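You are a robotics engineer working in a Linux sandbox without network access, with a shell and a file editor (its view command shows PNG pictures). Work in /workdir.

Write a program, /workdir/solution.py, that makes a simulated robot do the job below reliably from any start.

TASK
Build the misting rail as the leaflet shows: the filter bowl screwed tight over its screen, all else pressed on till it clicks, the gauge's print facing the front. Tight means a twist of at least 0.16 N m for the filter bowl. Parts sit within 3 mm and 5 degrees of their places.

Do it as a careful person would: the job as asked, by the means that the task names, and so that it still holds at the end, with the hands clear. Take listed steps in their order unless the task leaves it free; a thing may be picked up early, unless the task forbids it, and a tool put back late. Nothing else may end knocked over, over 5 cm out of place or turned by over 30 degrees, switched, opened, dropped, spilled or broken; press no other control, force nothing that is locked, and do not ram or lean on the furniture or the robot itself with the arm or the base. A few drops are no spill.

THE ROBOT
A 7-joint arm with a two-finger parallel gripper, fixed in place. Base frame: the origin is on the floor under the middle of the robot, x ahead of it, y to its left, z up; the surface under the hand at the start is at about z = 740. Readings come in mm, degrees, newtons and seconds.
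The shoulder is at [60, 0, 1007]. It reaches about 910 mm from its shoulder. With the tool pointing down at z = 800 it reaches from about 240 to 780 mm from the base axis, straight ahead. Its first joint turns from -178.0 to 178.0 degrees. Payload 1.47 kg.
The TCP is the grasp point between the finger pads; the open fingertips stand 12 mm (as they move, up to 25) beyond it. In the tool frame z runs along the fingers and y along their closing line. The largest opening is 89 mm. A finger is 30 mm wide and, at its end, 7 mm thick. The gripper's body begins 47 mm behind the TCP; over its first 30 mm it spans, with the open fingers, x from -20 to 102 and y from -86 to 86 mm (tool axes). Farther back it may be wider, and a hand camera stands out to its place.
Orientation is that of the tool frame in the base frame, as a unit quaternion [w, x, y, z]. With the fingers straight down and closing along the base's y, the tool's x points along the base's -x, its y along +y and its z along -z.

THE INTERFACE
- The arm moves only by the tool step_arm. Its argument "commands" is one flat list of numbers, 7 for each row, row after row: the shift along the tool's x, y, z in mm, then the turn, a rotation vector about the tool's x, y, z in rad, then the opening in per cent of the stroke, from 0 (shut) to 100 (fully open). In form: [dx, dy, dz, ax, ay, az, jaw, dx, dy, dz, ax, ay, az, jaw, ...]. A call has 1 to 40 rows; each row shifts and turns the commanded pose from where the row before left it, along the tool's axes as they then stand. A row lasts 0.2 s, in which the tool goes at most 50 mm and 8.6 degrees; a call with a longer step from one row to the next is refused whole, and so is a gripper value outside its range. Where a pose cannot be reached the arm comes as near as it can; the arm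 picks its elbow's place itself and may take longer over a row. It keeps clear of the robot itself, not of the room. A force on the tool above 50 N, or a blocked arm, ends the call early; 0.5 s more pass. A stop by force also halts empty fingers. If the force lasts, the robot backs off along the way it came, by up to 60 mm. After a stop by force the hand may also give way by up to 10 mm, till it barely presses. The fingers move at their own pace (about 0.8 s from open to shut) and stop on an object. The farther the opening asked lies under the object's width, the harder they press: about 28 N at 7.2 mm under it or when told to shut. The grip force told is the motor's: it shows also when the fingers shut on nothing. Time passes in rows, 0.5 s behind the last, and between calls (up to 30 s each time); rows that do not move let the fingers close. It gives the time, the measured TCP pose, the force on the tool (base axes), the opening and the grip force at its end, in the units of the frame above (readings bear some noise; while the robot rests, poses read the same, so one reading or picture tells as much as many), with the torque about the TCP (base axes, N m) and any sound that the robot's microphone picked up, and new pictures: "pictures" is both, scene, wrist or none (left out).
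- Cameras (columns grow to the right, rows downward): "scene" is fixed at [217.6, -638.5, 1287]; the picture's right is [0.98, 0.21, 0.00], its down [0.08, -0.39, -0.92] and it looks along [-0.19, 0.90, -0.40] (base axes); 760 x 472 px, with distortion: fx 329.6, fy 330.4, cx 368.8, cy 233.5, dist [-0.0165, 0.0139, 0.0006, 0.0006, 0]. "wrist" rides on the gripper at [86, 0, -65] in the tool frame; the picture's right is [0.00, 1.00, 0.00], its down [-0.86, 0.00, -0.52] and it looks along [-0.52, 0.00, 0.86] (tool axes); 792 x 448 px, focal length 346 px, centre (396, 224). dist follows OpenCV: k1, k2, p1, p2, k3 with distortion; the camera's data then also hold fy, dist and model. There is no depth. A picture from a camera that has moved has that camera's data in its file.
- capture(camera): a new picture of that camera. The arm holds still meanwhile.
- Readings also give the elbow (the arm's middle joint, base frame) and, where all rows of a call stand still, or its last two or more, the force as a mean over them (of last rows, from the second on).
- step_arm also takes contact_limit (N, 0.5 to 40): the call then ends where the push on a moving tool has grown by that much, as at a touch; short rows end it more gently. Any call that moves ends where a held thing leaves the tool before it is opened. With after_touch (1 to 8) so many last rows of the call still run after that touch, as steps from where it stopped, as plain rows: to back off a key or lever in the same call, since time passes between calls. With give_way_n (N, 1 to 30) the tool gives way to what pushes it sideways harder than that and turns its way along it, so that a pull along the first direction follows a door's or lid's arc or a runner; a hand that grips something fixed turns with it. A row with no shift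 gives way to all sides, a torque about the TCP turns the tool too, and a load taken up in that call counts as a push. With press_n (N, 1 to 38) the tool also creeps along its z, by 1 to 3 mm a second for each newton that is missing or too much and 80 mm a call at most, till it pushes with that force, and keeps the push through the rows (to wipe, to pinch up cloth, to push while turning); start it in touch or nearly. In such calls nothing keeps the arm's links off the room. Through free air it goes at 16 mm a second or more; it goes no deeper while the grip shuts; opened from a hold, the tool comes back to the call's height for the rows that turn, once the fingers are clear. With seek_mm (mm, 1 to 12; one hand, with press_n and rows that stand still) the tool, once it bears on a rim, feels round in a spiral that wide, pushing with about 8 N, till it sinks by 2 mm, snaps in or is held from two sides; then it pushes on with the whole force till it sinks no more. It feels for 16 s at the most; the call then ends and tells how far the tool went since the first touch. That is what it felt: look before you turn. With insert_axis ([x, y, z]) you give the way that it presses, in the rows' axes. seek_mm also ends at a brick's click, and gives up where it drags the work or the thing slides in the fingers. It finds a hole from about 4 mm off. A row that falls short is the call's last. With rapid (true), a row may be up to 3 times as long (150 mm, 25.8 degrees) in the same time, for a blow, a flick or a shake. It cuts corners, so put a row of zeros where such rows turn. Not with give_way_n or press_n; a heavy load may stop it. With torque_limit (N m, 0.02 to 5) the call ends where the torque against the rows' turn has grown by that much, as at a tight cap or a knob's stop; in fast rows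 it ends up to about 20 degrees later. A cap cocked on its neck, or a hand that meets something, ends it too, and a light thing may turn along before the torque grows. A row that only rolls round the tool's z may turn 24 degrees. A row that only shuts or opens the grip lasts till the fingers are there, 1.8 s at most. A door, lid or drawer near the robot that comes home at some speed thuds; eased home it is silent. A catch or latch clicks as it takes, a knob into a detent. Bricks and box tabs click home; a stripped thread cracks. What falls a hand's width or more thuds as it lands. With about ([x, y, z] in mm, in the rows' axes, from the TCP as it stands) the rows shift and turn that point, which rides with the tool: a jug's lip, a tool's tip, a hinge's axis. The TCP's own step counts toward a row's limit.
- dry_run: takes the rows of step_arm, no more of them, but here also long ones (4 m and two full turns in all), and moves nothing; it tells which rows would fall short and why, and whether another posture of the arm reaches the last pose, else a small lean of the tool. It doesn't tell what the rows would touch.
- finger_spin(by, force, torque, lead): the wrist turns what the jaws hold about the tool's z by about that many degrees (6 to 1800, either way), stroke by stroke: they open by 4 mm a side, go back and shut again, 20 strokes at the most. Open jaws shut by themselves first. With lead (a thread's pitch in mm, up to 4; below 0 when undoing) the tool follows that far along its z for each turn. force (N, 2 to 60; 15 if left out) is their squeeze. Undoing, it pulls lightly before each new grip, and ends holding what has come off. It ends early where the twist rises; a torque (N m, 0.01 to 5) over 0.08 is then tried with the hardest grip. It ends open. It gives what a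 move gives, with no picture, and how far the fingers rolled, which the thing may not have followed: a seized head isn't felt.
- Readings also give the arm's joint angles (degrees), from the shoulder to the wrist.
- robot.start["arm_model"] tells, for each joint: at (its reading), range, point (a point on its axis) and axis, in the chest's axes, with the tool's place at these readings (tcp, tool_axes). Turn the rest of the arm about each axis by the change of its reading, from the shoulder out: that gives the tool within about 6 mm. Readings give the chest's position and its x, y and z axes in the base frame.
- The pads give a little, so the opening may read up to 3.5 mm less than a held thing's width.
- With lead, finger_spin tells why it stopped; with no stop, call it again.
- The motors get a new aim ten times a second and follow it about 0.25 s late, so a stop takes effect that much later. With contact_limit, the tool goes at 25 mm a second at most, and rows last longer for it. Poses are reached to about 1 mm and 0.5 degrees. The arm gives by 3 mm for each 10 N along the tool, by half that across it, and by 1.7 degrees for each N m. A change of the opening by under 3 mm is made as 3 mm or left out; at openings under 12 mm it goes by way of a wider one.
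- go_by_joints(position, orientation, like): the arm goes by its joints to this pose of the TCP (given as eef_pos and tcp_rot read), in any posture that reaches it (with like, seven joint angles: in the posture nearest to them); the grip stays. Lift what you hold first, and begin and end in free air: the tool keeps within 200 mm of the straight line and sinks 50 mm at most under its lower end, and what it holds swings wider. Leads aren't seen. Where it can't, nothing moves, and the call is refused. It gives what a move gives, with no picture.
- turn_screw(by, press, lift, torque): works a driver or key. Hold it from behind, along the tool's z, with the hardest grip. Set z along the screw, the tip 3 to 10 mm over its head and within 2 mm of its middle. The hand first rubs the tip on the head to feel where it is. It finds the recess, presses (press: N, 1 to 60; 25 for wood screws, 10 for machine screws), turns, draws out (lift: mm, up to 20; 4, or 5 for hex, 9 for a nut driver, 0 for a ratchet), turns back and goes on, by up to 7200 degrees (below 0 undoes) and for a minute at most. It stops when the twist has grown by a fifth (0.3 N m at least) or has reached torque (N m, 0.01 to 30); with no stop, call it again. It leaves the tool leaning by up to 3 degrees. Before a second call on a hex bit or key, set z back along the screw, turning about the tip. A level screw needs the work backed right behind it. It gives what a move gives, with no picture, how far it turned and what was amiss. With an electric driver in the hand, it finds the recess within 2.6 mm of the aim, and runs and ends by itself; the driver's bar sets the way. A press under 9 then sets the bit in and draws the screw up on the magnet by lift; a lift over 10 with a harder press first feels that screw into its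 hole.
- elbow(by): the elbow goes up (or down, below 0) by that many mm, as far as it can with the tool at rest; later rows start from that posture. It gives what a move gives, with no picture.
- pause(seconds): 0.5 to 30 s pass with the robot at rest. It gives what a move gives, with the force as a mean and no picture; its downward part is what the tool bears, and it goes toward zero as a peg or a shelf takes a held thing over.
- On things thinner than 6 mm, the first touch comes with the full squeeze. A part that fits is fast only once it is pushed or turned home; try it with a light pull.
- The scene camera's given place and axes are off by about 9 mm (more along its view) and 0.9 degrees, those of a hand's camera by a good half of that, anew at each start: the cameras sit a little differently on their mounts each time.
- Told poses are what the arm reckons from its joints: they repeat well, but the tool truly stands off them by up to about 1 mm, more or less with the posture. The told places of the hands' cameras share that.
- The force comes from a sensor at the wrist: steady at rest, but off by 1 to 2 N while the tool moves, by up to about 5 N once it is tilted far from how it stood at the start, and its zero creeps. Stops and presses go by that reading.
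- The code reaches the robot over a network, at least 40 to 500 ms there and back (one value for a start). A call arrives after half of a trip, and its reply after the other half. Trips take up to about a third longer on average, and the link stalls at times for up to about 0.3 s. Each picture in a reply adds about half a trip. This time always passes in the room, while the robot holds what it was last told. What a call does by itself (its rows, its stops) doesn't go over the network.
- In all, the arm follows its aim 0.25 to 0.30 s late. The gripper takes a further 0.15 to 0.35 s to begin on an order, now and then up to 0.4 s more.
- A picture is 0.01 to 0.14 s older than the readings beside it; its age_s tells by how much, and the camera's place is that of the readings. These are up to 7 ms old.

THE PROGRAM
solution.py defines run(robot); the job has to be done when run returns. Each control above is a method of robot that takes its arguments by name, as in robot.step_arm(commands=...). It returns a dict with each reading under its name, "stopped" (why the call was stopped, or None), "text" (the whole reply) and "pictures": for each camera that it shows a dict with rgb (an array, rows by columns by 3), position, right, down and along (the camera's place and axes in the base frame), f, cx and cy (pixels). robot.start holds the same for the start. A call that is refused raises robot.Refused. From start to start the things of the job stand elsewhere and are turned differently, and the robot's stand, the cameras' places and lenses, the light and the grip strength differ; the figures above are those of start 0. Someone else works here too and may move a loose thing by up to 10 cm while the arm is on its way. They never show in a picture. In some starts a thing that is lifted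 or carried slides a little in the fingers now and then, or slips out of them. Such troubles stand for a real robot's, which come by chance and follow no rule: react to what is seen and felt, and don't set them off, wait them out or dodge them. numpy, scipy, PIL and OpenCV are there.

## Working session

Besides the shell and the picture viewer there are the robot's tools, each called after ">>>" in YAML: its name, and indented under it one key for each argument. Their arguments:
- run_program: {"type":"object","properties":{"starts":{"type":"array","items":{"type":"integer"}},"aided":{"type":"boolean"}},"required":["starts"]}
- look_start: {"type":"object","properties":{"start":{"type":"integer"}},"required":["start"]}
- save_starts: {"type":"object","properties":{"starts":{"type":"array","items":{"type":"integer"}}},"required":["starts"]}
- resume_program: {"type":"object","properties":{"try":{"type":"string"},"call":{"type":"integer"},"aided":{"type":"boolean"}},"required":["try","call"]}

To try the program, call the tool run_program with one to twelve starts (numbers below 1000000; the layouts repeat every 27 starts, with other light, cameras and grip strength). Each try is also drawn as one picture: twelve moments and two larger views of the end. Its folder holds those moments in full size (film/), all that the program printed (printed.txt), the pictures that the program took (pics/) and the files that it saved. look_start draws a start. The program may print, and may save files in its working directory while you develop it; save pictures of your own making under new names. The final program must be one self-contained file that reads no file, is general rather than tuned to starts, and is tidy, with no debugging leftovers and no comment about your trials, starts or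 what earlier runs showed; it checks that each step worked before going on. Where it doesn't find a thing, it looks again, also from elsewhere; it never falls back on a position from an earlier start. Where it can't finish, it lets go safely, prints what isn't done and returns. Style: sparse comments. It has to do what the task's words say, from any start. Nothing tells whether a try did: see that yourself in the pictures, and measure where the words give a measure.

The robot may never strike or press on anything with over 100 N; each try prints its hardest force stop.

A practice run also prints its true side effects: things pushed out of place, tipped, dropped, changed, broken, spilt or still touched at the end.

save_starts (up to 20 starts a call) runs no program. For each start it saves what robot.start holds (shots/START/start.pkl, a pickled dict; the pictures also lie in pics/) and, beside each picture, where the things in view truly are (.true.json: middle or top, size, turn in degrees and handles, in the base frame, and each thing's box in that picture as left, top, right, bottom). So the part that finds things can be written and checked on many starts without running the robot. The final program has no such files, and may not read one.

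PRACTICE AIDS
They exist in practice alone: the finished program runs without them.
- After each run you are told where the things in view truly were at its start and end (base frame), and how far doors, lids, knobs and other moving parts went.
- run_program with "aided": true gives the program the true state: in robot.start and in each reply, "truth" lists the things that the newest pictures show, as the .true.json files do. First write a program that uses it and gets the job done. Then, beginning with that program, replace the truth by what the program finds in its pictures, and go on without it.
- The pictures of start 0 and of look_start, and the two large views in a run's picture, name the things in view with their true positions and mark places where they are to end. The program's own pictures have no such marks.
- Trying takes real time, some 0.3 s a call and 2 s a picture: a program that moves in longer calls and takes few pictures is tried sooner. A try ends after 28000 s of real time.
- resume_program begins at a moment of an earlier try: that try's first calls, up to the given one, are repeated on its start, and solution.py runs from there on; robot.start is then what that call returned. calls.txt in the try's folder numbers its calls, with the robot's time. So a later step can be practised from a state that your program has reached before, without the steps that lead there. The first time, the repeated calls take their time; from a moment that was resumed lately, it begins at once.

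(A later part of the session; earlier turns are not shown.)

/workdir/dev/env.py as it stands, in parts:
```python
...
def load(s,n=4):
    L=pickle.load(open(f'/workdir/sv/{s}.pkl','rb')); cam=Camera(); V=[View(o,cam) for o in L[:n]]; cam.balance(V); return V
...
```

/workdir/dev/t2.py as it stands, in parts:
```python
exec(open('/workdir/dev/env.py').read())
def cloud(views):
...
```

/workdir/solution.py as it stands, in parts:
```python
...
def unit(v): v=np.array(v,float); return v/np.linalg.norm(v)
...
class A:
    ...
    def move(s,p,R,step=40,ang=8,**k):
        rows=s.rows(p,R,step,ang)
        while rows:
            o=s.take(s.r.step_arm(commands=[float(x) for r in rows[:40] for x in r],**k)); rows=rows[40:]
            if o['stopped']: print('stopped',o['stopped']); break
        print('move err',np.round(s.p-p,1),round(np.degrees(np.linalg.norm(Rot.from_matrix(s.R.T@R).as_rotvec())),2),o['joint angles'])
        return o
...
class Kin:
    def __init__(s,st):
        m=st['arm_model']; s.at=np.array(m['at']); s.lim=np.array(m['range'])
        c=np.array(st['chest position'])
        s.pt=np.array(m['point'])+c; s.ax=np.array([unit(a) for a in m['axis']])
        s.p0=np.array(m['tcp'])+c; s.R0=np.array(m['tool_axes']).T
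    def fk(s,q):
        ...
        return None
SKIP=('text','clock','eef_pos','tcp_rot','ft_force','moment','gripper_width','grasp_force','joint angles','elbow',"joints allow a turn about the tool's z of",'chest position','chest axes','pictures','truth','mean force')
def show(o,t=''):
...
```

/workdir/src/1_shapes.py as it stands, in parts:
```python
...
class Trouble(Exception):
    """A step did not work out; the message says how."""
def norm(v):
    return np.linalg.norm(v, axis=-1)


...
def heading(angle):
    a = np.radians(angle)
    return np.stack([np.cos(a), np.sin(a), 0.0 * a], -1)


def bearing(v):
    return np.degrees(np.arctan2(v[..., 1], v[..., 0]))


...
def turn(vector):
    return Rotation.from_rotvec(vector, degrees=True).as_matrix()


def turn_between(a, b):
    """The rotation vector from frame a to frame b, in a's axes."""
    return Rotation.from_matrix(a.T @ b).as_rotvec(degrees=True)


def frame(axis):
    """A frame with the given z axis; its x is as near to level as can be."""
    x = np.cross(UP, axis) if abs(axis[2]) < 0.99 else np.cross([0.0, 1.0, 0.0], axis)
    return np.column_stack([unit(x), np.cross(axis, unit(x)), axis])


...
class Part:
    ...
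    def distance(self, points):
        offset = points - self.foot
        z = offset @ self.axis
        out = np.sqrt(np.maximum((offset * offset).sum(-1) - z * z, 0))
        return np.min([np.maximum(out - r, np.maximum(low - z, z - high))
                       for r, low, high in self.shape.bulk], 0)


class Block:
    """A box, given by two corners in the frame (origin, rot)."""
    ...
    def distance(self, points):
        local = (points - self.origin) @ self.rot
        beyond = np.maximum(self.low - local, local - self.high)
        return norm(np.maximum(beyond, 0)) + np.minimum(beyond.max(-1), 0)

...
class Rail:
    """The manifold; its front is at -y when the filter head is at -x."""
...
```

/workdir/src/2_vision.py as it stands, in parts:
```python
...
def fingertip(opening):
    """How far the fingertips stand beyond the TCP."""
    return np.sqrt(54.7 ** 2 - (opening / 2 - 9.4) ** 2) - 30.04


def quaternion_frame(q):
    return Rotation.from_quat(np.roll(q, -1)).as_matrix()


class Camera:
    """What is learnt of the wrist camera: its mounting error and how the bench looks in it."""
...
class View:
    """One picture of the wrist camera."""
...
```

```bash
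cd /workdir && cat > src/4_arm.py <<'E'


CAMERA_AT = np.array([86.0, 0.0, -65.0])
STROKE = 88.8


def tool_frame(yaw, lean=0.0):
    """Fingers down with the camera on the side of yaw; lean swings the fingers to that side."""
    return np.column_stack([heading(yaw), heading(yaw - 90), -UP]) @ turn([0.0, lean, 0.0])


def hand_spheres(opening, width=None):
    """Spheres (x, y, z, radius) around the hand, while it goes from an opening to a width."""
    tip, half = fingertip(opening if width is None else width), opening / 2
    spheres = [(-44, 0, -108, 29), (92, 0, -81, 31), (55, 0, -110, 20), (0, 0, -72, 31), (0, 0, -195, 54)]
    for side in (-1, 1):
        spheres += [(x, side * (half + y), tip, 0) for x in (-15, 15) for y in (0, 7)]
        spheres += [(x, side * (half + 3.5), tip - 3.5, 3.5) for x in (-11.5, -4, 4, 11.5)]
        spheres += [(x * (15.5 - r), side * (half + r), tip - back, r)
                    for back, r in ((11, 4.5), (21, 6), (33, 7.5)) for x in (-1, 0, 1)]
        spheres += [(x, side * (half + 13), tip - 49, 13) for x in (-5, 5)]
        spheres += [(0, side * (44 + 0.27 * opening), tip - 70, 22), (0, side * 28, -72, 31),
                    (0, side * 22, -108, 38), (0, side * 12, -150, 47)]
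    return np.array(spheres, float)


def part_spheres(part):
    spheres = []
    for r, low, high in part.shape.bulk:
        inset = min(0.6 * r, (high - low) / 2)
        for z in np.linspace(low + inset, high - inset, int((high - low) / 12) + 2):
            spheres.append((*(part.foot + z * part.axis), np.hypot(r, inset)))
    return np.array(spheres)


def placed(spheres, pos, rot):
    return pos[:, None] + spheres[:, :3] @ rot.transpose(0, 2, 1)


def clearance(centres, radii, solids, cap=40.0):
    """The least gap from each set of spheres to the solids."""
    least = np.full(len(centres), cap)
    if len(centres):
        middle = centres.mean(0)
        spread = norm(centres - middle).max(0) + radii
        for solid in solids:
            near = solid.distance(middle) < spread + cap
            if near.any():
                least = np.minimum(least, (solid.distance(centres[:, near]) - radii[near]).min(1))
    return least


class Kinematics:
    """The arm's model, for many postures at once."""

    def __init__(self, start):
        model, chest = start['arm_model'], np.array(start['chest position'])
        self.zero, self.limits = np.array(model['at']), np.array(model['range'])
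        self.points, self.axes = np.array(model['point']) + chest, unit(np.array(model['axis']))
        self.tcp, self.tool = np.array(model['tcp']) + chest, np.array(model['tool_axes']).T
        self.shoulder = self.points[1]

    def forward(self, joints):
        """The tool's place and frame, and each joint's place and axis."""
        rot, shift = np.tile(np.eye(3), (len(joints), 1, 1)), np.zeros((len(joints), 3))
        points, axes = [], []
        for angle, point, axis in zip(np.radians(joints - self.zero).T, self.points, self.axes):
            points.append(rot @ point + shift)
            axes.append(rot @ axis)
            cross = np.cross(np.eye(3), axis)
            angle = angle[:, None, None]
            rot = rot @ (np.eye(3) + np.sin(angle) * cross + (1 - np.cos(angle)) * (cross @ cross))
            shift = points[-1] - rot @ point
        return rot @ self.tcp + shift, rot @ self.tool, np.stack(points, 1), np.stack(axes, 1)

    def natural(self, pos, rot):
        """Elbow-up postures from which to look for these poses."""
        joints = np.tile([0.0, 15, 0, 95, 0, 70, 0], (len(pos), 1))
        joints[:, 0] = bearing(pos - 200 * rot[:, :, 2] - self.shoulder)
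        left = self.forward(joints)[1].transpose(0, 2, 1) @ rot
        joints[:, 6] = np.degrees(np.arctan2(left[:, 1, 0] - left[:, 0, 1], left[:, 0, 0] + left[:, 1, 1]))
        return joints

    def solve(self, pos, rot, near=None):
        """Postures for the poses, and what each costs in comfort (inf if out of reach)."""
        joints = self.natural(pos, rot) if near is None else np.array(np.broadcast_to(near, (len(pos), 7)))
        solved, busy = np.zeros(len(pos), bool), np.arange(len(pos))
        for _ in range(30):
            if not len(busy):
                break
            at, facing, points, axes = self.forward(joints[busy])
            error = np.hstack([(pos[busy] - at) / 300,
                               Rotation.from_matrix(rot[busy] @ facing.transpose(0, 2, 1)).as_rotvec()])
            slope = np.concatenate([np.cross(axes, at[:, None] - points) / 300, axes], 2)
            step = (slope @ np.linalg.solve(slope.transpose(0, 2, 1) @ slope + 5e-4 * np.eye(6),
                                            error[..., None]))[..., 0]
            step *= np.minimum(1, 0.35 / np.maximum(np.abs(step).max(1), 1e-9))[:, None]
            joints[busy] = np.clip(joints[busy] + np.degrees(step), *self.limits.T)
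            done = norm(error) < 5e-4
            solved[busy[done]] = True
            busy = busy[~done]
        wrist = self.forward(joints)[2][:, 5] - self.shoulder
        room = np.minimum(joints - self.limits[:, 0], self.limits[:, 1] - joints).min(1)
        solved &= (room > 6) & (norm(wrist) < 645) & (norm(wrist[:, :2]) > 140)
        solved &= norm((pos - self.shoulder)[:, :2]) > 220
        cost = (np.maximum(30 - room, 0) / 12 + np.maximum(norm(wrist) - 615, 0) / 20
                + (joints[:, 4] / 75) ** 2 + (joints[:, 2] / 60) ** 2)
        return joints, np.where(solved, cost, np.inf)

    def gaps(self, joints, spheres, solids):
        """The least gap from the arm and the given hand spheres to the solids and the bench."""
        pos, rot, points, _ = self.forward(joints)
        forearm = [points[:, 5] + share * (points[:, 3] - points[:, 5]) for share in (0, 0.2, 0.4, 0.7, 1)]
        links = np.stack(forearm + [points[:, 6], pos - 247 * rot[:, :, 2]], 1)
        centres = np.concatenate([placed(spheres, pos, rot), links], 1)
        radii = np.r_[spheres[:, 3], np.full(links.shape[1], 72.0)]
        return np.minimum(clearance(centres, radii, solids), (centres[..., 2] - radii).min(1) - BENCH)


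class Arm:
    """Moves the robot and keeps its latest readings; held is the gripped part in the tool frame."""

    def __init__(self, robot):
        self.robot, self.kin, self.camera = robot, Kinematics(robot.start), Camera()
        self.held, self.held_width = None, 0.0
        self.note(robot.start)
        self.jaw = min(100.0, 100 * self.opening / STROKE)

    def note(self, reply):
        self.pos, self.rot = np.array(reply['eef_pos'], float), quaternion_frame(reply['tcp_rot'])
        self.joints, self.opening = np.array(reply['joint angles'], float), reply['gripper_width']
        self.force = np.array(reply.get('mean force', reply['ft_force']), float)
        if self.held and self.opening < self.held_width - 6:
            kind, self.held = self.held.kind, None
            raise Trouble(f'the {kind} left the fingers')
        return reply

    def send(self, rows, **options):
        commands = [float(value) for row in rows for value in (*row, self.jaw)]
        return self.note(self.robot.step_arm(commands=commands, **options))

    def rest(self, rows=2, **options):
        return self.send(np.zeros((rows, 6)), **options)

    def look(self):
        return View(self.rest(pictures='wrist'), self.camera)

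    def open(self, opening):
        self.held, self.jaw = None, float(np.clip(100 * opening / STROKE, 0, 100))
        self.rest(1)
        self.rest()

    def rows_to(self, pos, rot, stride):
        shift, spin = pos - self.pos, turn_between(self.rot, rot)
        count = int(min(36, max(norm(shift) / stride, norm(spin) / 6) + 1))
        return [(*(shift @ self.rot @ turn(spin * i / count) / count), *np.radians(spin / count))
                for i in range(count)]

    def glide(self, pos, rot=None, stride=15.0):
        """Goes straight to the pose through free air."""
        rows = self.rows_to(pos, self.rot if rot is None else rot, stride)
        reply = self.send(rows + [np.zeros(6)] * 3)
        if reply['stopped']:
            self.rest()
            raise Trouble(reply['stopped'])

    def home_in(self, pos, rot):
        """Glides to the pose and takes out what error is left."""
        for _ in range(3):
            self.glide(pos, rot)
            if norm(pos - self.pos) < 0.3:
                break

    def feel(self, pos, limit=4.0, stride=4.0):
        """Goes towards pos and stops at a touch; tells whether there was one."""
        reply = self.send(self.rows_to(pos, self.rot, stride), contact_limit=limit)
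        self.rest()
        return bool(reply['stopped'])

    def spheres(self):
        hand = hand_spheres(self.opening)
        return np.vstack([hand, part_spheres(self.held)]) if self.held else hand

    def raised(self, joints):
        """Postures above this one, some of them drawn in as well."""
        pos, rot = self.kin.forward(joints[None])[:2]
        inward = -heading(bearing(pos[0] - self.kin.shoulder))
        moves = np.array([up * UP + back * inward for up, back in
                          ((40, 0), (90, 0), (160, 0), (50, 50), (110, 70), (190, 110), (290, 180), (290, 40))])
        found, cost = self.kin.solve(pos + moves, np.repeat(rot, len(moves), 0), joints)
        return list(found[np.isfinite(cost)])

    def route(self, goal, solids):
        """Postures to pass so that turning the joints evenly keeps clear of everything."""
        spheres, stops = self.spheres(), [self.joints, goal]
        ends = self.kin.forward(np.array(stops))[0]
        end_gaps = self.kin.gaps(np.array(stops), spheres, solids)
        firsts, lasts = self.raised(self.joints), self.raised(goal)
        stops += firsts + lasts
        clear = {}

        def is_clear(leg):
            if leg not in clear:
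                a, b = stops[leg[0]], stops[leg[1]]
                path = np.linspace(a, b, int(np.abs((b - a) * [2, 2, 1, 2, 1, 1, 0.6]).max() / 2) + 3)
                away = norm(self.kin.forward(path)[0][:, None] - ends)
                needed = np.minimum((np.minimum(0.6 * end_gaps, end_gaps - 1) + 0.2 * away).min(1), 22)
                clear[leg] = (self.kin.gaps(path, spheres, solids) >= needed).all()
            return clear[leg]

        outs = [()] + [(i,) for i in range(2, 2 + len(firsts))]
        ins = [()] + [(i,) for i in range(2 + len(firsts), len(stops))]
        ways = [(0, *a, *b, 1) for a in outs for b in ins]
        ways.sort(key=lambda way: sum(10 + norm(stops[i] - stops[j]) for i, j in zip(way, way[1:])))
        for way in ways:
            if all(is_clear(leg) for leg in zip(way, way[1:])):
                return [stops[i] for i in way[1:]]
        raise Trouble('no clear way for the arm')

    def swing(self, goal):
        """Turns the joints to the goal, in halves where the tool would stray far from a line."""
        path, rots = self.kin.forward(np.linspace(self.joints, goal, 15))[:2]
        stray = norm(path - np.linspace(path[0], path[-1], 15)).max()
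        if stray > 120 or path[:, 2].min() < min(path[0, 2], path[-1, 2]) - 25:
            self.swing((self.joints + goal) / 2)
            self.swing(goal)
            return
        reply = self.note(self.robot.go_by_joints(
            position=path[-1].tolist(), orientation=np.roll(Rotation.from_matrix(rots[-1]).as_quat(), 1).tolist(),
            like=goal.tolist()))
        if reply['stopped']:
            self.rest()
            raise Trouble(reply['stopped'])

    def travel(self, goal, solids):
        for stop in self.route(goal, solids):
            self.swing(stop)

    def viewpoints(self, target, distance, solids):
        """Postures from which the camera sees the target, their comfort costs and their tool frames."""
        rots = np.array([tool_frame(yaw, lean) for yaw in range(0, 360, 15) for lean in (-20, 0, 20, 40, 60)])
        sight = rots @ turn([0.0, -24.0, 0.0])[:, 2]
        pos = target - distance * sight - rots @ CAMERA_AT
        joints, cost = self.kin.solve(pos, rots)
        cost[self.kin.gaps(joints, self.spheres(), solids) < 20] = np.inf
        line = target - sight[:, None] * np.arange(50, distance, 10.0)[:, None]
        cost += 3 * (clearance(line, np.full(line.shape[1], 14.0), solids) < 0)
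        good = np.isfinite(cost)
        return joints[good], cost[good], rots[good], sight[good]
E
cat > dev/build.sh <<'E'
#!/bin/sh
# build.sh [extra files...]
cd /workdir && cat src/*.py "$@" > solution.py && python -c "import ast;ast.parse(open('/workdir/solution.py').read())" && wc -l solution.py
E
chmod +x dev/build.sh
cat > dev/collect.py <<'E'

import pickle
def run(robot):
    a=Arm(robot); L=[]
    def shot(j,solids):
        a.travel(j,solids); o=a.rest(pictures='wrist'); L.append(dict(o)); return o
    def ring(az,r,z,lean):
        R=tool_frame(az,lean); p=a.kin.shoulder*[1,1,0]+r*heading(az)+z*UP-R@CAMERA_AT
        j,c=a.kin.solve(p[None],R[None]); assert np.isfinite(c[0]); return j[0]
    T={}
    for az in (-10,20,50,80,110): shot(ring(az,490,1190,31),[])
    for az in (102,86,70,54,38,22,6,-10): shot(ring(az,560,1250,56),[])
    for o in L:
        for t in o['truth']: T[t['name']]=t
    m=T['mist manifold']; c=np.array(m['centre'])+3.2*heading(m['yaw']); rail=Rail(c[0],c[1],m['yaw'])
    solids=list(rail.solids)+[Block(np.zeros(3),np.eye(3),(-2000,-2000,700),(2000,2000,865))]
    t=T.get('misting rail leaflet')
    if t: 
        R=turn(t['yaw']*UP); solids.append(Block(np.array([*t['centre'][:2],740.])-96*R[:,1],R@turn([-27.,0,0]),(-215,0,0),(215,60,300)))
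    else: solids.append(Block(rail.origin,np.eye(3),(85,-300,-40),(300,300,100))); solids.append(Block(rail.origin,np.eye(3),(135,-300,-40),(300,300,235)))
    used=[]
    for i in (1,4,2,5):
        J,cost,rots,sight=a.viewpoints(rail.stations[i].foot,260,solids)
        cost=cost+3*np.maximum(sight[:,2]+.85,0)/.15
        for u in used: cost=cost+2*np.maximum(rots[:,:,1]@u+.3,0)
        k=cost.argmin(); used.append(rots[k][:,1]); shot(J[k],solids)
    pickle.dump(L,open('L.pkl','wb'))
E
dev/build.sh dev/collect.py; python - <<'E'
exec(open('/workdir/dev/env.py').read())
st=pickle.load(open('/workdir/shots/0/start.pkl','rb')); k=Kinematics(st)
print(tool_frame(180,0))
for az,r,z,lean in ((20,490,1190,31),(20,560,1250,56),(20,600,1250,56)):
    R=tool_frame(az,lean); p=k.shoulder*[1,1,0]+r*heading(az)+z*UP-R@CAMERA_AT
    print(p,R[:,2],k.natural(p[None],R[None]),*k.solve(p[None],R[None]))
P=np.array([[60+r,0,z] for z in(790,870) for r in range(690,730,8)],float); R=np.repeat(tool_frame(0)[None],len(P),0)
t=time.time(); print(k.solve(P,R)[1],time.time()-t)
E
```

```text
750 solution.py
[[-1.  0.  0.]
 [ 0.  1.  0.]
 [ 0.  0. -1.]]
[ 482.74  153.93 1089.99] [ 0.48  0.18 -0.86] [[20. 15.  0. 95.  0. 70.  0.]] [[ 20.01 -28.3   -0.   135.55  -0.01  41.75   0.02]] [0.]
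[ 591.78  193.61 1142.36] [ 0.78  0.28 -0.56] [[20. 15.  0. 95.  0. 70.  0.]] [[ 20.   -14.34   0.   131.37  -0.02   6.97   0.02]] [0.]
[ 629.36  207.29 1142.36] [ 0.78  0.28 -0.56] [[20. 15.  0. 95.  0. 70.  0.]] [[ 20.    -6.62   0.   123.69  -0.02   6.93   0.02]] [0.]
[0.   0.37 0.77 1.17  inf 0.43 0.82 1.21  inf  inf] 0.010864734649658203
```

>>> run_program:
  starts: [27,28,29,31,36,37,13,46,21,24]
  aided: true

```text
start 27: the program ran to its end; ended at 59 s after 34 calls; force stops 0; side effects: none; picture: runs/017_start27/film.png
truly, at the start (base frame, mm): mist manifold middle [560.0, 332.0, 768.0], turned -37.0 degrees; filter screen middle [288.0, 345.0, 757.0], turned -18.0 degrees; filter bowl middle [469.0, 578.0, 759.0], turned 60.0 degrees; valve wheel middle [284.0, 566.0, 753.0], turned -153.0 degrees; pressure gauge middle [387.0, 263.0, 755.0], turned 53.0 degrees; long riser middle [489.0, 235.0, 808.0], turned -74.0 degrees; blue nozzle middle [619.0, 71.0, 750.0], turned 152.0 degrees; short riser middle [525.0, 108.0, 788.0], turned -74.0 degrees; orange nozzle middle [659.0, 23.0, 750.0], turned 17.0 degrees; short riser middle [513.0, 151.0, 788.0], turned -74.0 degrees; orange nozzle middle [837.0, 147.0, 750.0], turned 123.0 degrees; long riser middle [501.0, 193.0, 808.0], turned -74.0 degrees; blue nozzle middle [557.0, -14.0, 750.0], turned -85.0 degrees; peg strip middle [507.0, 172.0, 753.0], turned -74.0 degrees; misting rail leaflet middle [732.0, 445.0, 873.0], turned -47.0 degrees; blue seedling pot middle [154.0, 522.0, 787.0], turned 54.0 degrees
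truly, at the end (base frame, mm): mist manifold middle [560.0, 332.0, 768.0], turned -37.0 degrees; filter screen middle [288.0, 345.0, 757.0], turned -18.0 degrees; filter bowl middle [469.0, 578.0, 759.0], turned 60.0 degrees; valve wheel middle [284.0, 566.0, 753.0], turned -153.0 degrees; pressure gauge middle [387.0, 263.0, 755.0], turned 53.0 degrees; long riser middle [489.0, 235.0, 808.0], turned -74.0 degrees; blue nozzle middle [619.0, 71.0, 750.0], turned 152.0 degrees; short riser middle [525.0, 108.0, 788.0], turned -74.0 degrees; orange nozzle middle [659.0, 23.0, 750.0], turned 17.0 degrees; short riser middle [513.0, 151.0, 788.0], turned -74.0 degrees; orange nozzle middle [837.0, 147.0, 750.0], turned 123.0 degrees; long riser middle [501.0, 193.0, 808.0], turned -74.0 degrees; blue nozzle middle [557.0, -14.0, 750.0], turned -85.0 degrees; misting rail leaflet middle [732.0, 445.0, 873.0], turned -47.0 degrees; peg strip middle [507.0, 172.0, 753.0], turned -74.0 degrees

start 28: the program ran to its end; ended at 67 s after 34 calls; force stops 0; side effects: none; picture: runs/017_start28/film.png
truly, at the start (base frame, mm): mist manifold middle [617.0, 322.0, 768.0], turned -109.0 degrees; filter screen middle [493.0, 547.0, 757.0], turned -119.0 degrees; filter bowl middle [689.0, 584.0, 767.0], turned -68.0 degrees; valve wheel middle [461.0, 608.0, 753.0], turned 117.0 degrees; pressure gauge middle [420.0, 382.0, 755.0], turned -50.0 degrees; long riser middle [478.0, 307.0, 808.0], turned -94.0 degrees; blue nozzle middle [409.0, -14.0, 750.0], turned -22.0 degrees; short riser middle [469.0, 175.0, 788.0], turned -94.0 degrees; orange nozzle middle [471.0, 67.0, 750.0], turned -71.0 degrees; short riser middle [472.0, 219.0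, 788.0], turned -94.0 degrees; orange nozzle middle [632.0, 102.0, 750.0], turned 35.0 degrees; long riser middle [475.0, 263.0, 808.0], turned -94.0 degrees; blue nozzle middle [394.0, 210.0, 750.0], turned 177.0 degrees; peg strip middle [473.0, 241.0, 753.0], turned -94.0 degrees
truly, at the end (base frame, mm): mist manifold middle [617.0, 322.0, 768.0], turned -109.0 degrees; filter screen middle [493.0, 547.0, 757.0], turned -119.0 degrees; filter bowl middle [689.0, 584.0, 767.0], turned -68.0 degrees; valve wheel middle [461.0, 608.0, 753.0], turned 117.0 degrees; pressure gauge middle [420.0, 382.0, 755.0], turned -50.0 degrees; long riser middle [478.0, 307.0, 808.0], turned -94.0 degrees; blue nozzle middle [409.0, -14.0, 750.0], turned -22.0 degrees; short riser middle [469.0, 175.0, 788.0], turned -94.0 degrees; orange nozzle middle [471.0, 67.0, 750.0], turned -71.0 degrees; short riser middle [472.0, 219.0, 788.0], turned -94.0 degrees; orange nozzle middle [632.0, 102.0, 750.0], turned 35.0 degrees; long riser middle [475.0, 263.0, 808.0], turned -94.0 degrees; blue nozzle middle [394.0, 210.0, 750.0], turned 177.0 degrees; peg strip middle [473.0, 241.0, 753.0], turned -94.0 degrees; misting rail leaflet middle [852.0, 314.0, 873.0], turned -97.0 degrees

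start 29: the program ran to its end; ended at 76 s after 35 calls; force stops 0; side effects: none; picture: runs/017_start29/film.png
truly, at the start (base frame, mm): mist manifold middle [301.0, 501.0, 768.0], turned -171.0 degrees; filter screen middle [-11.0, 559.0, 757.0], turned -84.0 degrees; filter bowl middle [68.0, 569.0, 759.0], turned 10.0 degrees; valve wheel middle [-10.0, 621.0, 753.0], turned -34.0 degrees; pressure gauge middle [132.0, 314.0, 755.0], turned 46.0 degrees; long riser middle [321.0, 385.0, 808.0], turned -25.0 degrees; blue nozzle middle [525.0, 478.0, 750.0], turned -87.0 degrees; short riser middle [441.0, 329.0, 788.0], turned -25.0 degrees; orange nozzle middle [580.0, 399.0, 750.0], turned -64.0 degrees; short riser middle [401.0, 347.0, 788.0], turned -25.0 degrees; orange nozzle middle [587.0, 343.0, 750.0], turned -2.0 degrees; long riser middle [361.0, 366.0, 808.0], turned -25.0 degrees; blue nozzle middle [521.0, 295.0, 750.0], turned -18.0 degrees; peg strip middle [381.0, 357.0, 753.0], turned -25.0 degrees
truly, at the end (base frame, mm): mist manifold middle [301.0, 501.0, 768.0], turned -171.0 degrees; filter screen middle [-11.0, 559.0, 757.0], turned -84.0 degrees; filter bowl middle [68.0, 569.0, 759.0], turned 10.0 degrees; valve wheel middle [-10.0, 621.0, 753.0], turned -34.0 degrees; pressure gauge middle [132.0, 314.0, 755.0], turned 46.0 degrees; long riser middle [321.0, 385.0, 808.0], turned -25.0 degrees; blue nozzle middle [525.0, 478.0, 750.0], turned -87.0 degrees; short riser middle [441.0, 329.0, 788.0], turned -25.0 degrees; orange nozzle middle [580.0, 399.0, 750.0], turned -64.0 degrees; short riser middle [401.0, 347.0, 788.0], turned -25.0 degrees; orange nozzle middle [587.0, 343.0, 750.0],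 turned -2.0 degrees; long riser middle [361.0, 366.0, 808.0], turned -25.0 degrees; blue nozzle middle [521.0, 295.0, 750.0], turned -18.0 degrees; peg strip middle [381.0, 357.0, 753.0], turned -25.0 degrees; misting rail leaflet middle [378.0, 720.0, 873.0], turned 2.0 degrees; blue seedling pot middle [-160.0, 378.0, 787.0], turned 99.0 degrees

start 31: the program ran to its end; ended at 68 s after 34 calls; force stops 0; side effects: none; picture: runs/017_start31/film.png
truly, at the start (base frame, mm): mist manifold middle [469.0, 287.0, 768.0], turned 134.0 degrees; filter screen middle [227.0, 351.0, 757.0], turned -110.0 degrees; filter bowl middle [433.0, 543.0, 767.0], turned -83.0 degrees; valve wheel middle [250.0, 547.0, 753.0], turned 166.0 degrees; pressure gauge middle [223.0, 271.0, 755.0], turned -104.0 degrees; long riser middle [362.0, 196.0, 808.0], turned -29.0 degrees; blue nozzle middle [617.0, 276.0, 750.0], turned -27.0 degrees; short riser middle [477.0, 131.0, 788.0], turned -29.0 degrees; orange nozzle middle [594.0, 52.0, 750.0], turned -14.0 degrees; short riser middle [438.0, 153.0, 788.0], turned -29.0 degrees; orange nozzle middle [332.0, 139.0, 750.0], turned -16.0 degrees; long riser middle [400.0, 174.0, 808.0], turned -29.0 degrees; blue nozzle middle [539.0, 85.0, 750.0], turned -153.0 degrees; peg strip middle [419.0, 164.0, 753.0], turned -29.0 degrees; misting rail leaflet middle [723.0, 456.0, 873.0], turned -56.0 degrees
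truly, at the end (base frame, mm): mist manifold middle [469.0, 287.0, 768.0], turned 134.0 degrees; filter screen middle [227.0, 351.0, 757.0], turned -110.0 degrees; filter bowl middle [433.0, 543.0, 767.0], turned -83.0 degrees; valve wheel middle [250.0, 547.0, 753.0], turned 166.0 degrees; pressure gauge middle [223.0, 271.0, 755.0], turned -104.0 degrees; long riser middle [362.0, 196.0, 808.0], turned -29.0 degrees; blue nozzle middle [617.0, 276.0, 750.0], turned -27.0 degrees; short riser middle [477.0, 131.0, 788.0], turned -29.0 degrees; orange nozzle middle [594.0, 52.0, 750.0], turned -14.0 degrees; short riser middle [438.0, 153.0, 788.0], turned -29.0 degrees; orange nozzle middle [332.0, 139.0, 750.0], turned -16.0 degrees; long riser middle [400.0, 174.0, 808.0], turned -29.0 degrees; blue nozzle middle [539.0, 85.0, 750.0], turned -153.0 degrees; peg strip middle [419.0, 164.0, 753.0], turned -29.0 degrees; misting rail leaflet middle [723.0, 456.0, 873.0], turned -56.0 degrees; blue seedling pot middle [84.0, 522.0, 787.0], turned 54.0 degrees

start 36: the program ran to its end; ended at 66 s after 34 calls; force stops 0; side effects: none; picture: runs/017_start36/film.png
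truly, at the start (base frame, mm): mist manifold middle [719.0, 123.0, 768.0], turned 116.0 degrees; filter screen middle [559.0, 482.0, 757.0], turned -60.0 degrees; filter bowl middle [775.0, 439.0, 759.0], turned -172.0 degrees; valve wheel middle [700.0, 507.0, 753.0], turned -13.0 degrees; pressure gauge middle [645.0, 378.0, 755.0], turned 58.0 degrees; long riser middle [530.0, 282.0, 808.0], turned -84.0 degrees; blue nozzle middle [495.0, -42.0, 750.0], turned -141.0 degrees; short riser middle [544.0, 151.0, 788.0], turned -84.0 degrees; orange nozzle middle [571.0, -48.0, 750.0], turned -15.0 degrees; short riser middle [540.0, 195.0, 788.0], turned -84.0 degrees; orange nozzle middle [629.0, -132.0, 750.0], turned -161.0 degrees; long riser middle [535.0, 238.0, 808.0], turned -84.0 degrees; blue nozzle middle [509.0, -96.0, 750.0], turned -120.0 degrees; peg strip middle [537.0, 217.0, 753.0], turned -84.0 degrees
truly, at the end (base frame, mm): mist manifold middle [719.0, 123.0, 768.0], turned 116.0 degrees; filter screen middle [559.0, 482.0, 757.0], turned -60.0 degrees; filter bowl middle [775.0, 439.0, 759.0], turned -172.0 degrees; valve wheel middle [700.0, 507.0, 753.0], turned -13.0 degrees; pressure gauge middle [645.0, 378.0, 755.0], turned 58.0 degrees; long riser middle [530.0, 282.0, 808.0], turned -84.0 degrees; blue nozzle middle [495.0, -42.0, 750.0], turned -141.0 degrees; short riser middle [544.0, 151.0, 788.0], turned -84.0 degrees; orange nozzle middle [571.0, -48.0, 750.0], turned -15.0 degrees; short riser middle [540.0, 195.0, 788.0], turned -84.0 degrees; orange nozzle middle [629.0, -132.0, 750.0], turned -161.0 degrees; long riser middle [535.0, 238.0, 808.0], turned -84.0 degrees; blue nozzle middle [509.0, -96.0, 750.0],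 turned -120.0 degrees; peg strip middle [537.0, 217.0, 753.0], turned -84.0 degrees; misting rail leaflet middle [992.0, 221.0, 873.0], turned -79.0 degrees

start 37: the program ran to its end; ended at 70 s after 34 calls; force stops 0; side effects: none; picture: runs/017_start37/film.png
truly, at the start (base frame, mm): mist manifold middle [757.0, 119.0, 768.0], turned -79.0 degrees; filter screen middle [577.0, 408.0, 757.0], turned 154.0 degrees; filter bowl middle [732.0, 355.0, 759.0], turned 28.0 degrees; valve wheel middle [639.0, 342.0, 753.0], turned 73.0 degrees; pressure gauge middle [588.0, 270.0, 755.0], turned 31.0 degrees; long riser middle [611.0, 117.0, 808.0], turned -87.0 degrees; blue nozzle middle [860.0, -111.0, 750.0], turned 179.0 degrees; short riser middle [617.0, -15.0, 788.0], turned -87.0 degrees; orange nozzle middle [629.0, -116.0, 750.0], turned -148.0 degrees; short riser middle [615.0, 29.0, 788.0], turned -87.0 degrees; orange nozzle middle [540.0, -25.0, 750.0], turned -44.0 degrees; long riser middle [613.0, 73.0, 808.0], turned -87.0 degrees; blue nozzle middle [711.0, -100.0, 750.0], turned 35.0 degrees; peg strip middle [614.0, 51.0, 753.0], turned -87.0 degrees
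truly, at the end (base frame, mm): mist manifold middle [757.0, 119.0, 768.0], turned -79.0 degrees; filter screen middle [577.0, 408.0, 757.0], turned 154.0 degrees; filter bowl middle [732.0, 355.0, 759.0], turned 28.0 degrees; valve wheel middle [639.0, 342.0, 753.0], turned 73.0 degrees; pressure gauge middle [588.0, 270.0, 755.0], turned 31.0 degrees; long riser middle [611.0, 117.0, 808.0], turned -87.0 degrees; blue nozzle middle [860.0, -111.0, 750.0], turned 179.0 degrees; short riser middle [617.0, -15.0, 788.0], turned -87.0 degrees; orange nozzle middle [629.0, -116.0, 750.0], turned -148.0 degrees; short riser middle [615.0, 29.0, 788.0], turned -87.0 degrees; orange nozzle middle [540.0, -25.0, 750.0], turned -44.0 degrees; long riser middle [613.0, 73.0, 808.0], turned -87.0 degrees; blue nozzle middle [711.0, -100.0, 750.0], turned 35.0 degrees; peg strip middle [614.0, 51.0, 753.0], turned -87.0 degrees; misting rail leaflet middle [986.0, 144.0, 873.0], turned -99.0 degrees; stock orchid middle [1059.0, -309.0, 858.0], turned -70.0 degrees

start 13: the program ran to its end; ended at 60 s after 34 calls; force stops 0; side effects: none; picture: runs/017_start13/film.png
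truly, at the start (base frame, mm): mist manifold middle [728.0, 108.0, 768.0], turned -86.0 degrees; filter screen middle [625.0, 455.0, 757.0], turned -82.0 degrees; filter bowl middle [682.0, 614.0, 767.0], turned -89.0 degrees; valve wheel middle [672.0, 474.0, 753.0], turned 165.0 degrees; pressure gauge middle [522.0, 548.0, 755.0], turned 20.0 degrees; long riser middle [616.0, 339.0, 808.0], turned -127.0 degrees; blue nozzle middle [570.0, 83.0, 750.0], turned -112.0 degrees; short riser middle [537.0, 234.0, 788.0], turned -127.0 degrees; orange nozzle middle [530.0, 155.0, 750.0], turned 109.0 degrees; short riser middle [564.0, 269.0, 788.0], turned -127.0 degrees; orange nozzle middle [521.0, 66.0, 750.0], turned 92.0 degrees; long riser middle [590.0, 304.0, 808.0], turned -127.0 degrees; blue nozzle middle [606.0, 24.0, 750.0], turned 3.0 degrees; peg strip middle [577.0, 287.0, 753.0], turned -127.0 degrees
truly, at the end (base frame, mm): mist manifold middle [728.0, 108.0, 768.0], turned -86.0 degrees; filter screen middle [625.0, 455.0, 757.0], turned -82.0 degrees; filter bowl middle [682.0, 614.0, 767.0], turned -89.0 degrees; valve wheel middle [672.0, 474.0, 753.0], turned 165.0 degrees; pressure gauge middle [522.0, 548.0, 755.0], turned 20.0 degrees; long riser middle [616.0, 339.0, 808.0], turned -127.0 degrees; blue nozzle middle [570.0, 83.0, 750.0], turned -112.0 degrees; short riser middle [537.0, 234.0, 788.0], turned -127.0 degrees; orange nozzle middle [530.0, 155.0, 750.0], turned 109.0 degrees; short riser middle [564.0, 269.0, 788.0], turned -127.0 degrees; orange nozzle middle [521.0, 66.0, 750.0], turned 92.0 degrees; long riser middle [590.0, 304.0, 808.0], turned -127.0 degrees; blue nozzle middle [606.0, 24.0, 750.0], turned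 3.0 degrees; misting rail leaflet middle [929.0, 250.0, 873.0], turned -86.0 degrees; pale slat middle [673.0, -295.0, 747.0], turned 1.0 degrees; peg strip middle [577.0, 287.0, 753.0], turned -127.0 degrees

start 46: the program ran to its end; ended at 65 s after 34 calls; force stops 0; side effects: none; picture: runs/017_start46/film.png
truly, at the start (base frame, mm): mist manifold middle [473.0, 256.0, 768.0], turned 56.0 degrees; filter screen middle [56.0, 647.0, 757.0], turned -62.0 degrees; filter bowl middle [164.0, 792.0, 767.0], turned -41.0 degrees; valve wheel middle [81.0, 798.0, 753.0], turned -42.0 degrees; pressure gauge middle [112.0, 575.0, 755.0], turned -130.0 degrees; long riser middle [127.0, 460.0, 808.0], turned -38.0 degrees; blue nozzle middle [301.0, 397.0, 750.0], turned -30.0 degrees; short riser middle [231.0, 378.0, 788.0], turned -38.0 degrees; orange nozzle middle [100.0, 401.0, 750.0], turned -167.0 degrees; short riser middle [196.0, 405.0, 788.0], turned -38.0 degrees; orange nozzle middle [341.0, 332.0, 750.0], turned 176.0 degrees; long riser middle [161.0, 433.0, 808.0], turned -38.0 degrees; blue nozzle middle [144.0, 296.0, 750.0], turned -150.0 degrees; misting rail leaflet middle [386.0, 607.0, 873.0], turned -43.0 degrees; peg strip middle [179.0, 419.0, 753.0], turned -38.0 degrees
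truly, at the end (base frame, mm): mist manifold middle [473.0, 256.0, 768.0], turned 56.0 degrees; filter screen middle [56.0, 647.0, 757.0], turned -62.0 degrees; filter bowl middle [164.0, 792.0, 767.0], turned -41.0 degrees; valve wheel middle [81.0, 798.0, 753.0], turned -42.0 degrees; pressure gauge middle [112.0, 575.0, 755.0], turned -130.0 degrees; long riser middle [127.0, 460.0, 808.0], turned -38.0 degrees; blue nozzle middle [301.0, 397.0, 750.0], turned -30.0 degrees; short riser middle [231.0, 378.0, 788.0], turned -38.0 degrees; orange nozzle middle [100.0, 401.0, 750.0], turned -167.0 degrees; short riser middle [196.0, 405.0, 788.0], turned -38.0 degrees; orange nozzle middle [341.0, 332.0, 750.0], turned 176.0 degrees; long riser middle [161.0, 433.0, 808.0], turned -38.0 degrees; blue nozzle middle [144.0, 296.0, 750.0], turned -150.0 degrees; misting rail leaflet middle [386.0, 607.0, 873.0], turned -43.0 degrees; stock orchid middle [862.0, 424.0, 858.0], turned -25.0 degrees; pale slat middle [720.0, 90.0, 747.0], turned 46.0 degrees

start 21: the program ran to its end; ended at 63 s after 34 calls; force stops 0; side effects: none; picture: runs/017_start21/film.png
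truly, at the start (base frame, mm): mist manifold middle [622.0, 329.0, 768.0], turned -90.0 degrees; filter screen middle [654.0, 550.0, 757.0], turned -155.0 degrees; filter bowl middle [718.0, 559.0, 759.0], turned -9.0 degrees; valve wheel middle [478.0, 489.0, 753.0], turned 112.0 degrees; pressure gauge middle [493.0, 562.0, 755.0], turned -139.0 degrees; long riser middle [526.0, 415.0, 808.0], turned -99.0 degrees; blue nozzle middle [701.0, 214.0, 750.0], turned 149.0 degrees; short riser middle [506.0, 285.0, 788.0], turned -99.0 degrees; orange nozzle middle [412.0, 151.0, 750.0], turned -101.0 degrees; short riser middle [512.0, 328.0, 788.0], turned -99.0 degrees; orange nozzle middle [443.0, 49.0, 750.0], turned -135.0 degrees; long riser middle [519.0, 372.0, 808.0], turned -99.0 degrees; blue nozzle middle [449.0, 316.0, 750.0], turned -106.0 degrees; peg strip middle [516.0, 350.0, 753.0], turned -99.0 degrees
truly, at the end (base frame, mm): mist manifold middle [622.0, 329.0, 768.0], turned -90.0 degrees; filter screen middle [654.0, 550.0, 757.0], turned -155.0 degrees; filter bowl middle [718.0, 559.0, 759.0], turned -9.0 degrees; valve wheel middle [478.0, 489.0, 753.0], turned 112.0 degrees; pressure gauge middle [493.0, 562.0, 755.0], turned -139.0 degrees; long riser middle [526.0, 415.0, 808.0], turned -99.0 degrees; blue nozzle middle [701.0, 214.0, 750.0], turned 149.0 degrees; short riser middle [506.0, 285.0, 788.0], turned -99.0 degrees; orange nozzle middle [412.0, 151.0, 750.0], turned -101.0 degrees; short riser middle [512.0, 328.0, 788.0], turned -99.0 degrees; orange nozzle middle [443.0, 49.0, 750.0], turned -135.0 degrees; long riser middle [519.0, 372.0, 808.0], turned -99.0 degrees; blue nozzle middle [449.0, 316.0, 750.0], turned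 -106.0 degrees; peg strip middle [516.0, 350.0, 753.0], turned -99.0 degrees; misting rail leaflet middle [870.0, 287.0, 873.0], turned -79.0 degrees

start 24: the program ran to its end; ended at 58 s after 34 calls; force stops 0; side effects: none; picture: runs/017_start24/film.png
truly, at the start (base frame, mm): mist manifold middle [658.0, 203.0, 768.0], turned -82.0 degrees; filter screen middle [479.0, 519.0, 757.0], turned -118.0 degrees; filter bowl middle [637.0, 546.0, 767.0], turned -112.0 degrees; valve wheel middle [598.0, 458.0, 753.0], turned -121.0 degrees; pressure gauge middle [512.0, 355.0, 755.0], turned -60.0 degrees; long riser middle [500.0, 257.0, 808.0], turned -85.0 degrees; blue nozzle middle [442.0, 151.0, 750.0], turned 176.0 degrees; short riser middle [511.0, 125.0, 788.0], turned -85.0 degrees; orange nozzle middle [488.0, 12.0, 750.0], turned -42.0 degrees; short riser middle [507.0, 169.0, 788.0], turned -85.0 degrees; orange nozzle middle [545.0, 63.0, 750.0], turned -132.0 degrees; long riser middle [503.0, 213.0, 808.0], turned -85.0 degrees; blue nozzle middle [756.0, 210.0, 750.0], turned -136.0 degrees; peg strip middle [505.0, 191.0, 753.0], turned -85.0 degrees
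truly, at the end (base frame, mm): mist manifold middle [658.0, 203.0, 768.0], turned -82.0 degrees; filter screen middle [479.0, 519.0, 757.0], turned -118.0 degrees; filter bowl middle [637.0, 546.0, 767.0], turned -112.0 degrees; valve wheel middle [598.0, 458.0, 753.0], turned -121.0 degrees; pressure gauge middle [512.0, 355.0, 755.0], turned -60.0 degrees; long riser middle [500.0, 257.0, 808.0], turned -85.0 degrees; blue nozzle middle [442.0, 151.0, 750.0], turned 176.0 degrees; short riser middle [511.0, 125.0, 788.0], turned -85.0 degrees; orange nozzle middle [488.0, 12.0, 750.0], turned -42.0 degrees; short riser middle [507.0, 169.0, 788.0], turned -85.0 degrees; orange nozzle middle [545.0, 63.0, 750.0], turned -132.0 degrees; long riser middle [503.0, 213.0, 808.0], turned -85.0 degrees; blue nozzle middle [756.0, 210.0, 750.0], turned -136.0 degrees; peg strip middle [505.0, 191.0, 753.0], turned -85.0 degrees; misting rail leaflet middle [898.0, 278.0, 873.0], turned -93.0 degrees
```

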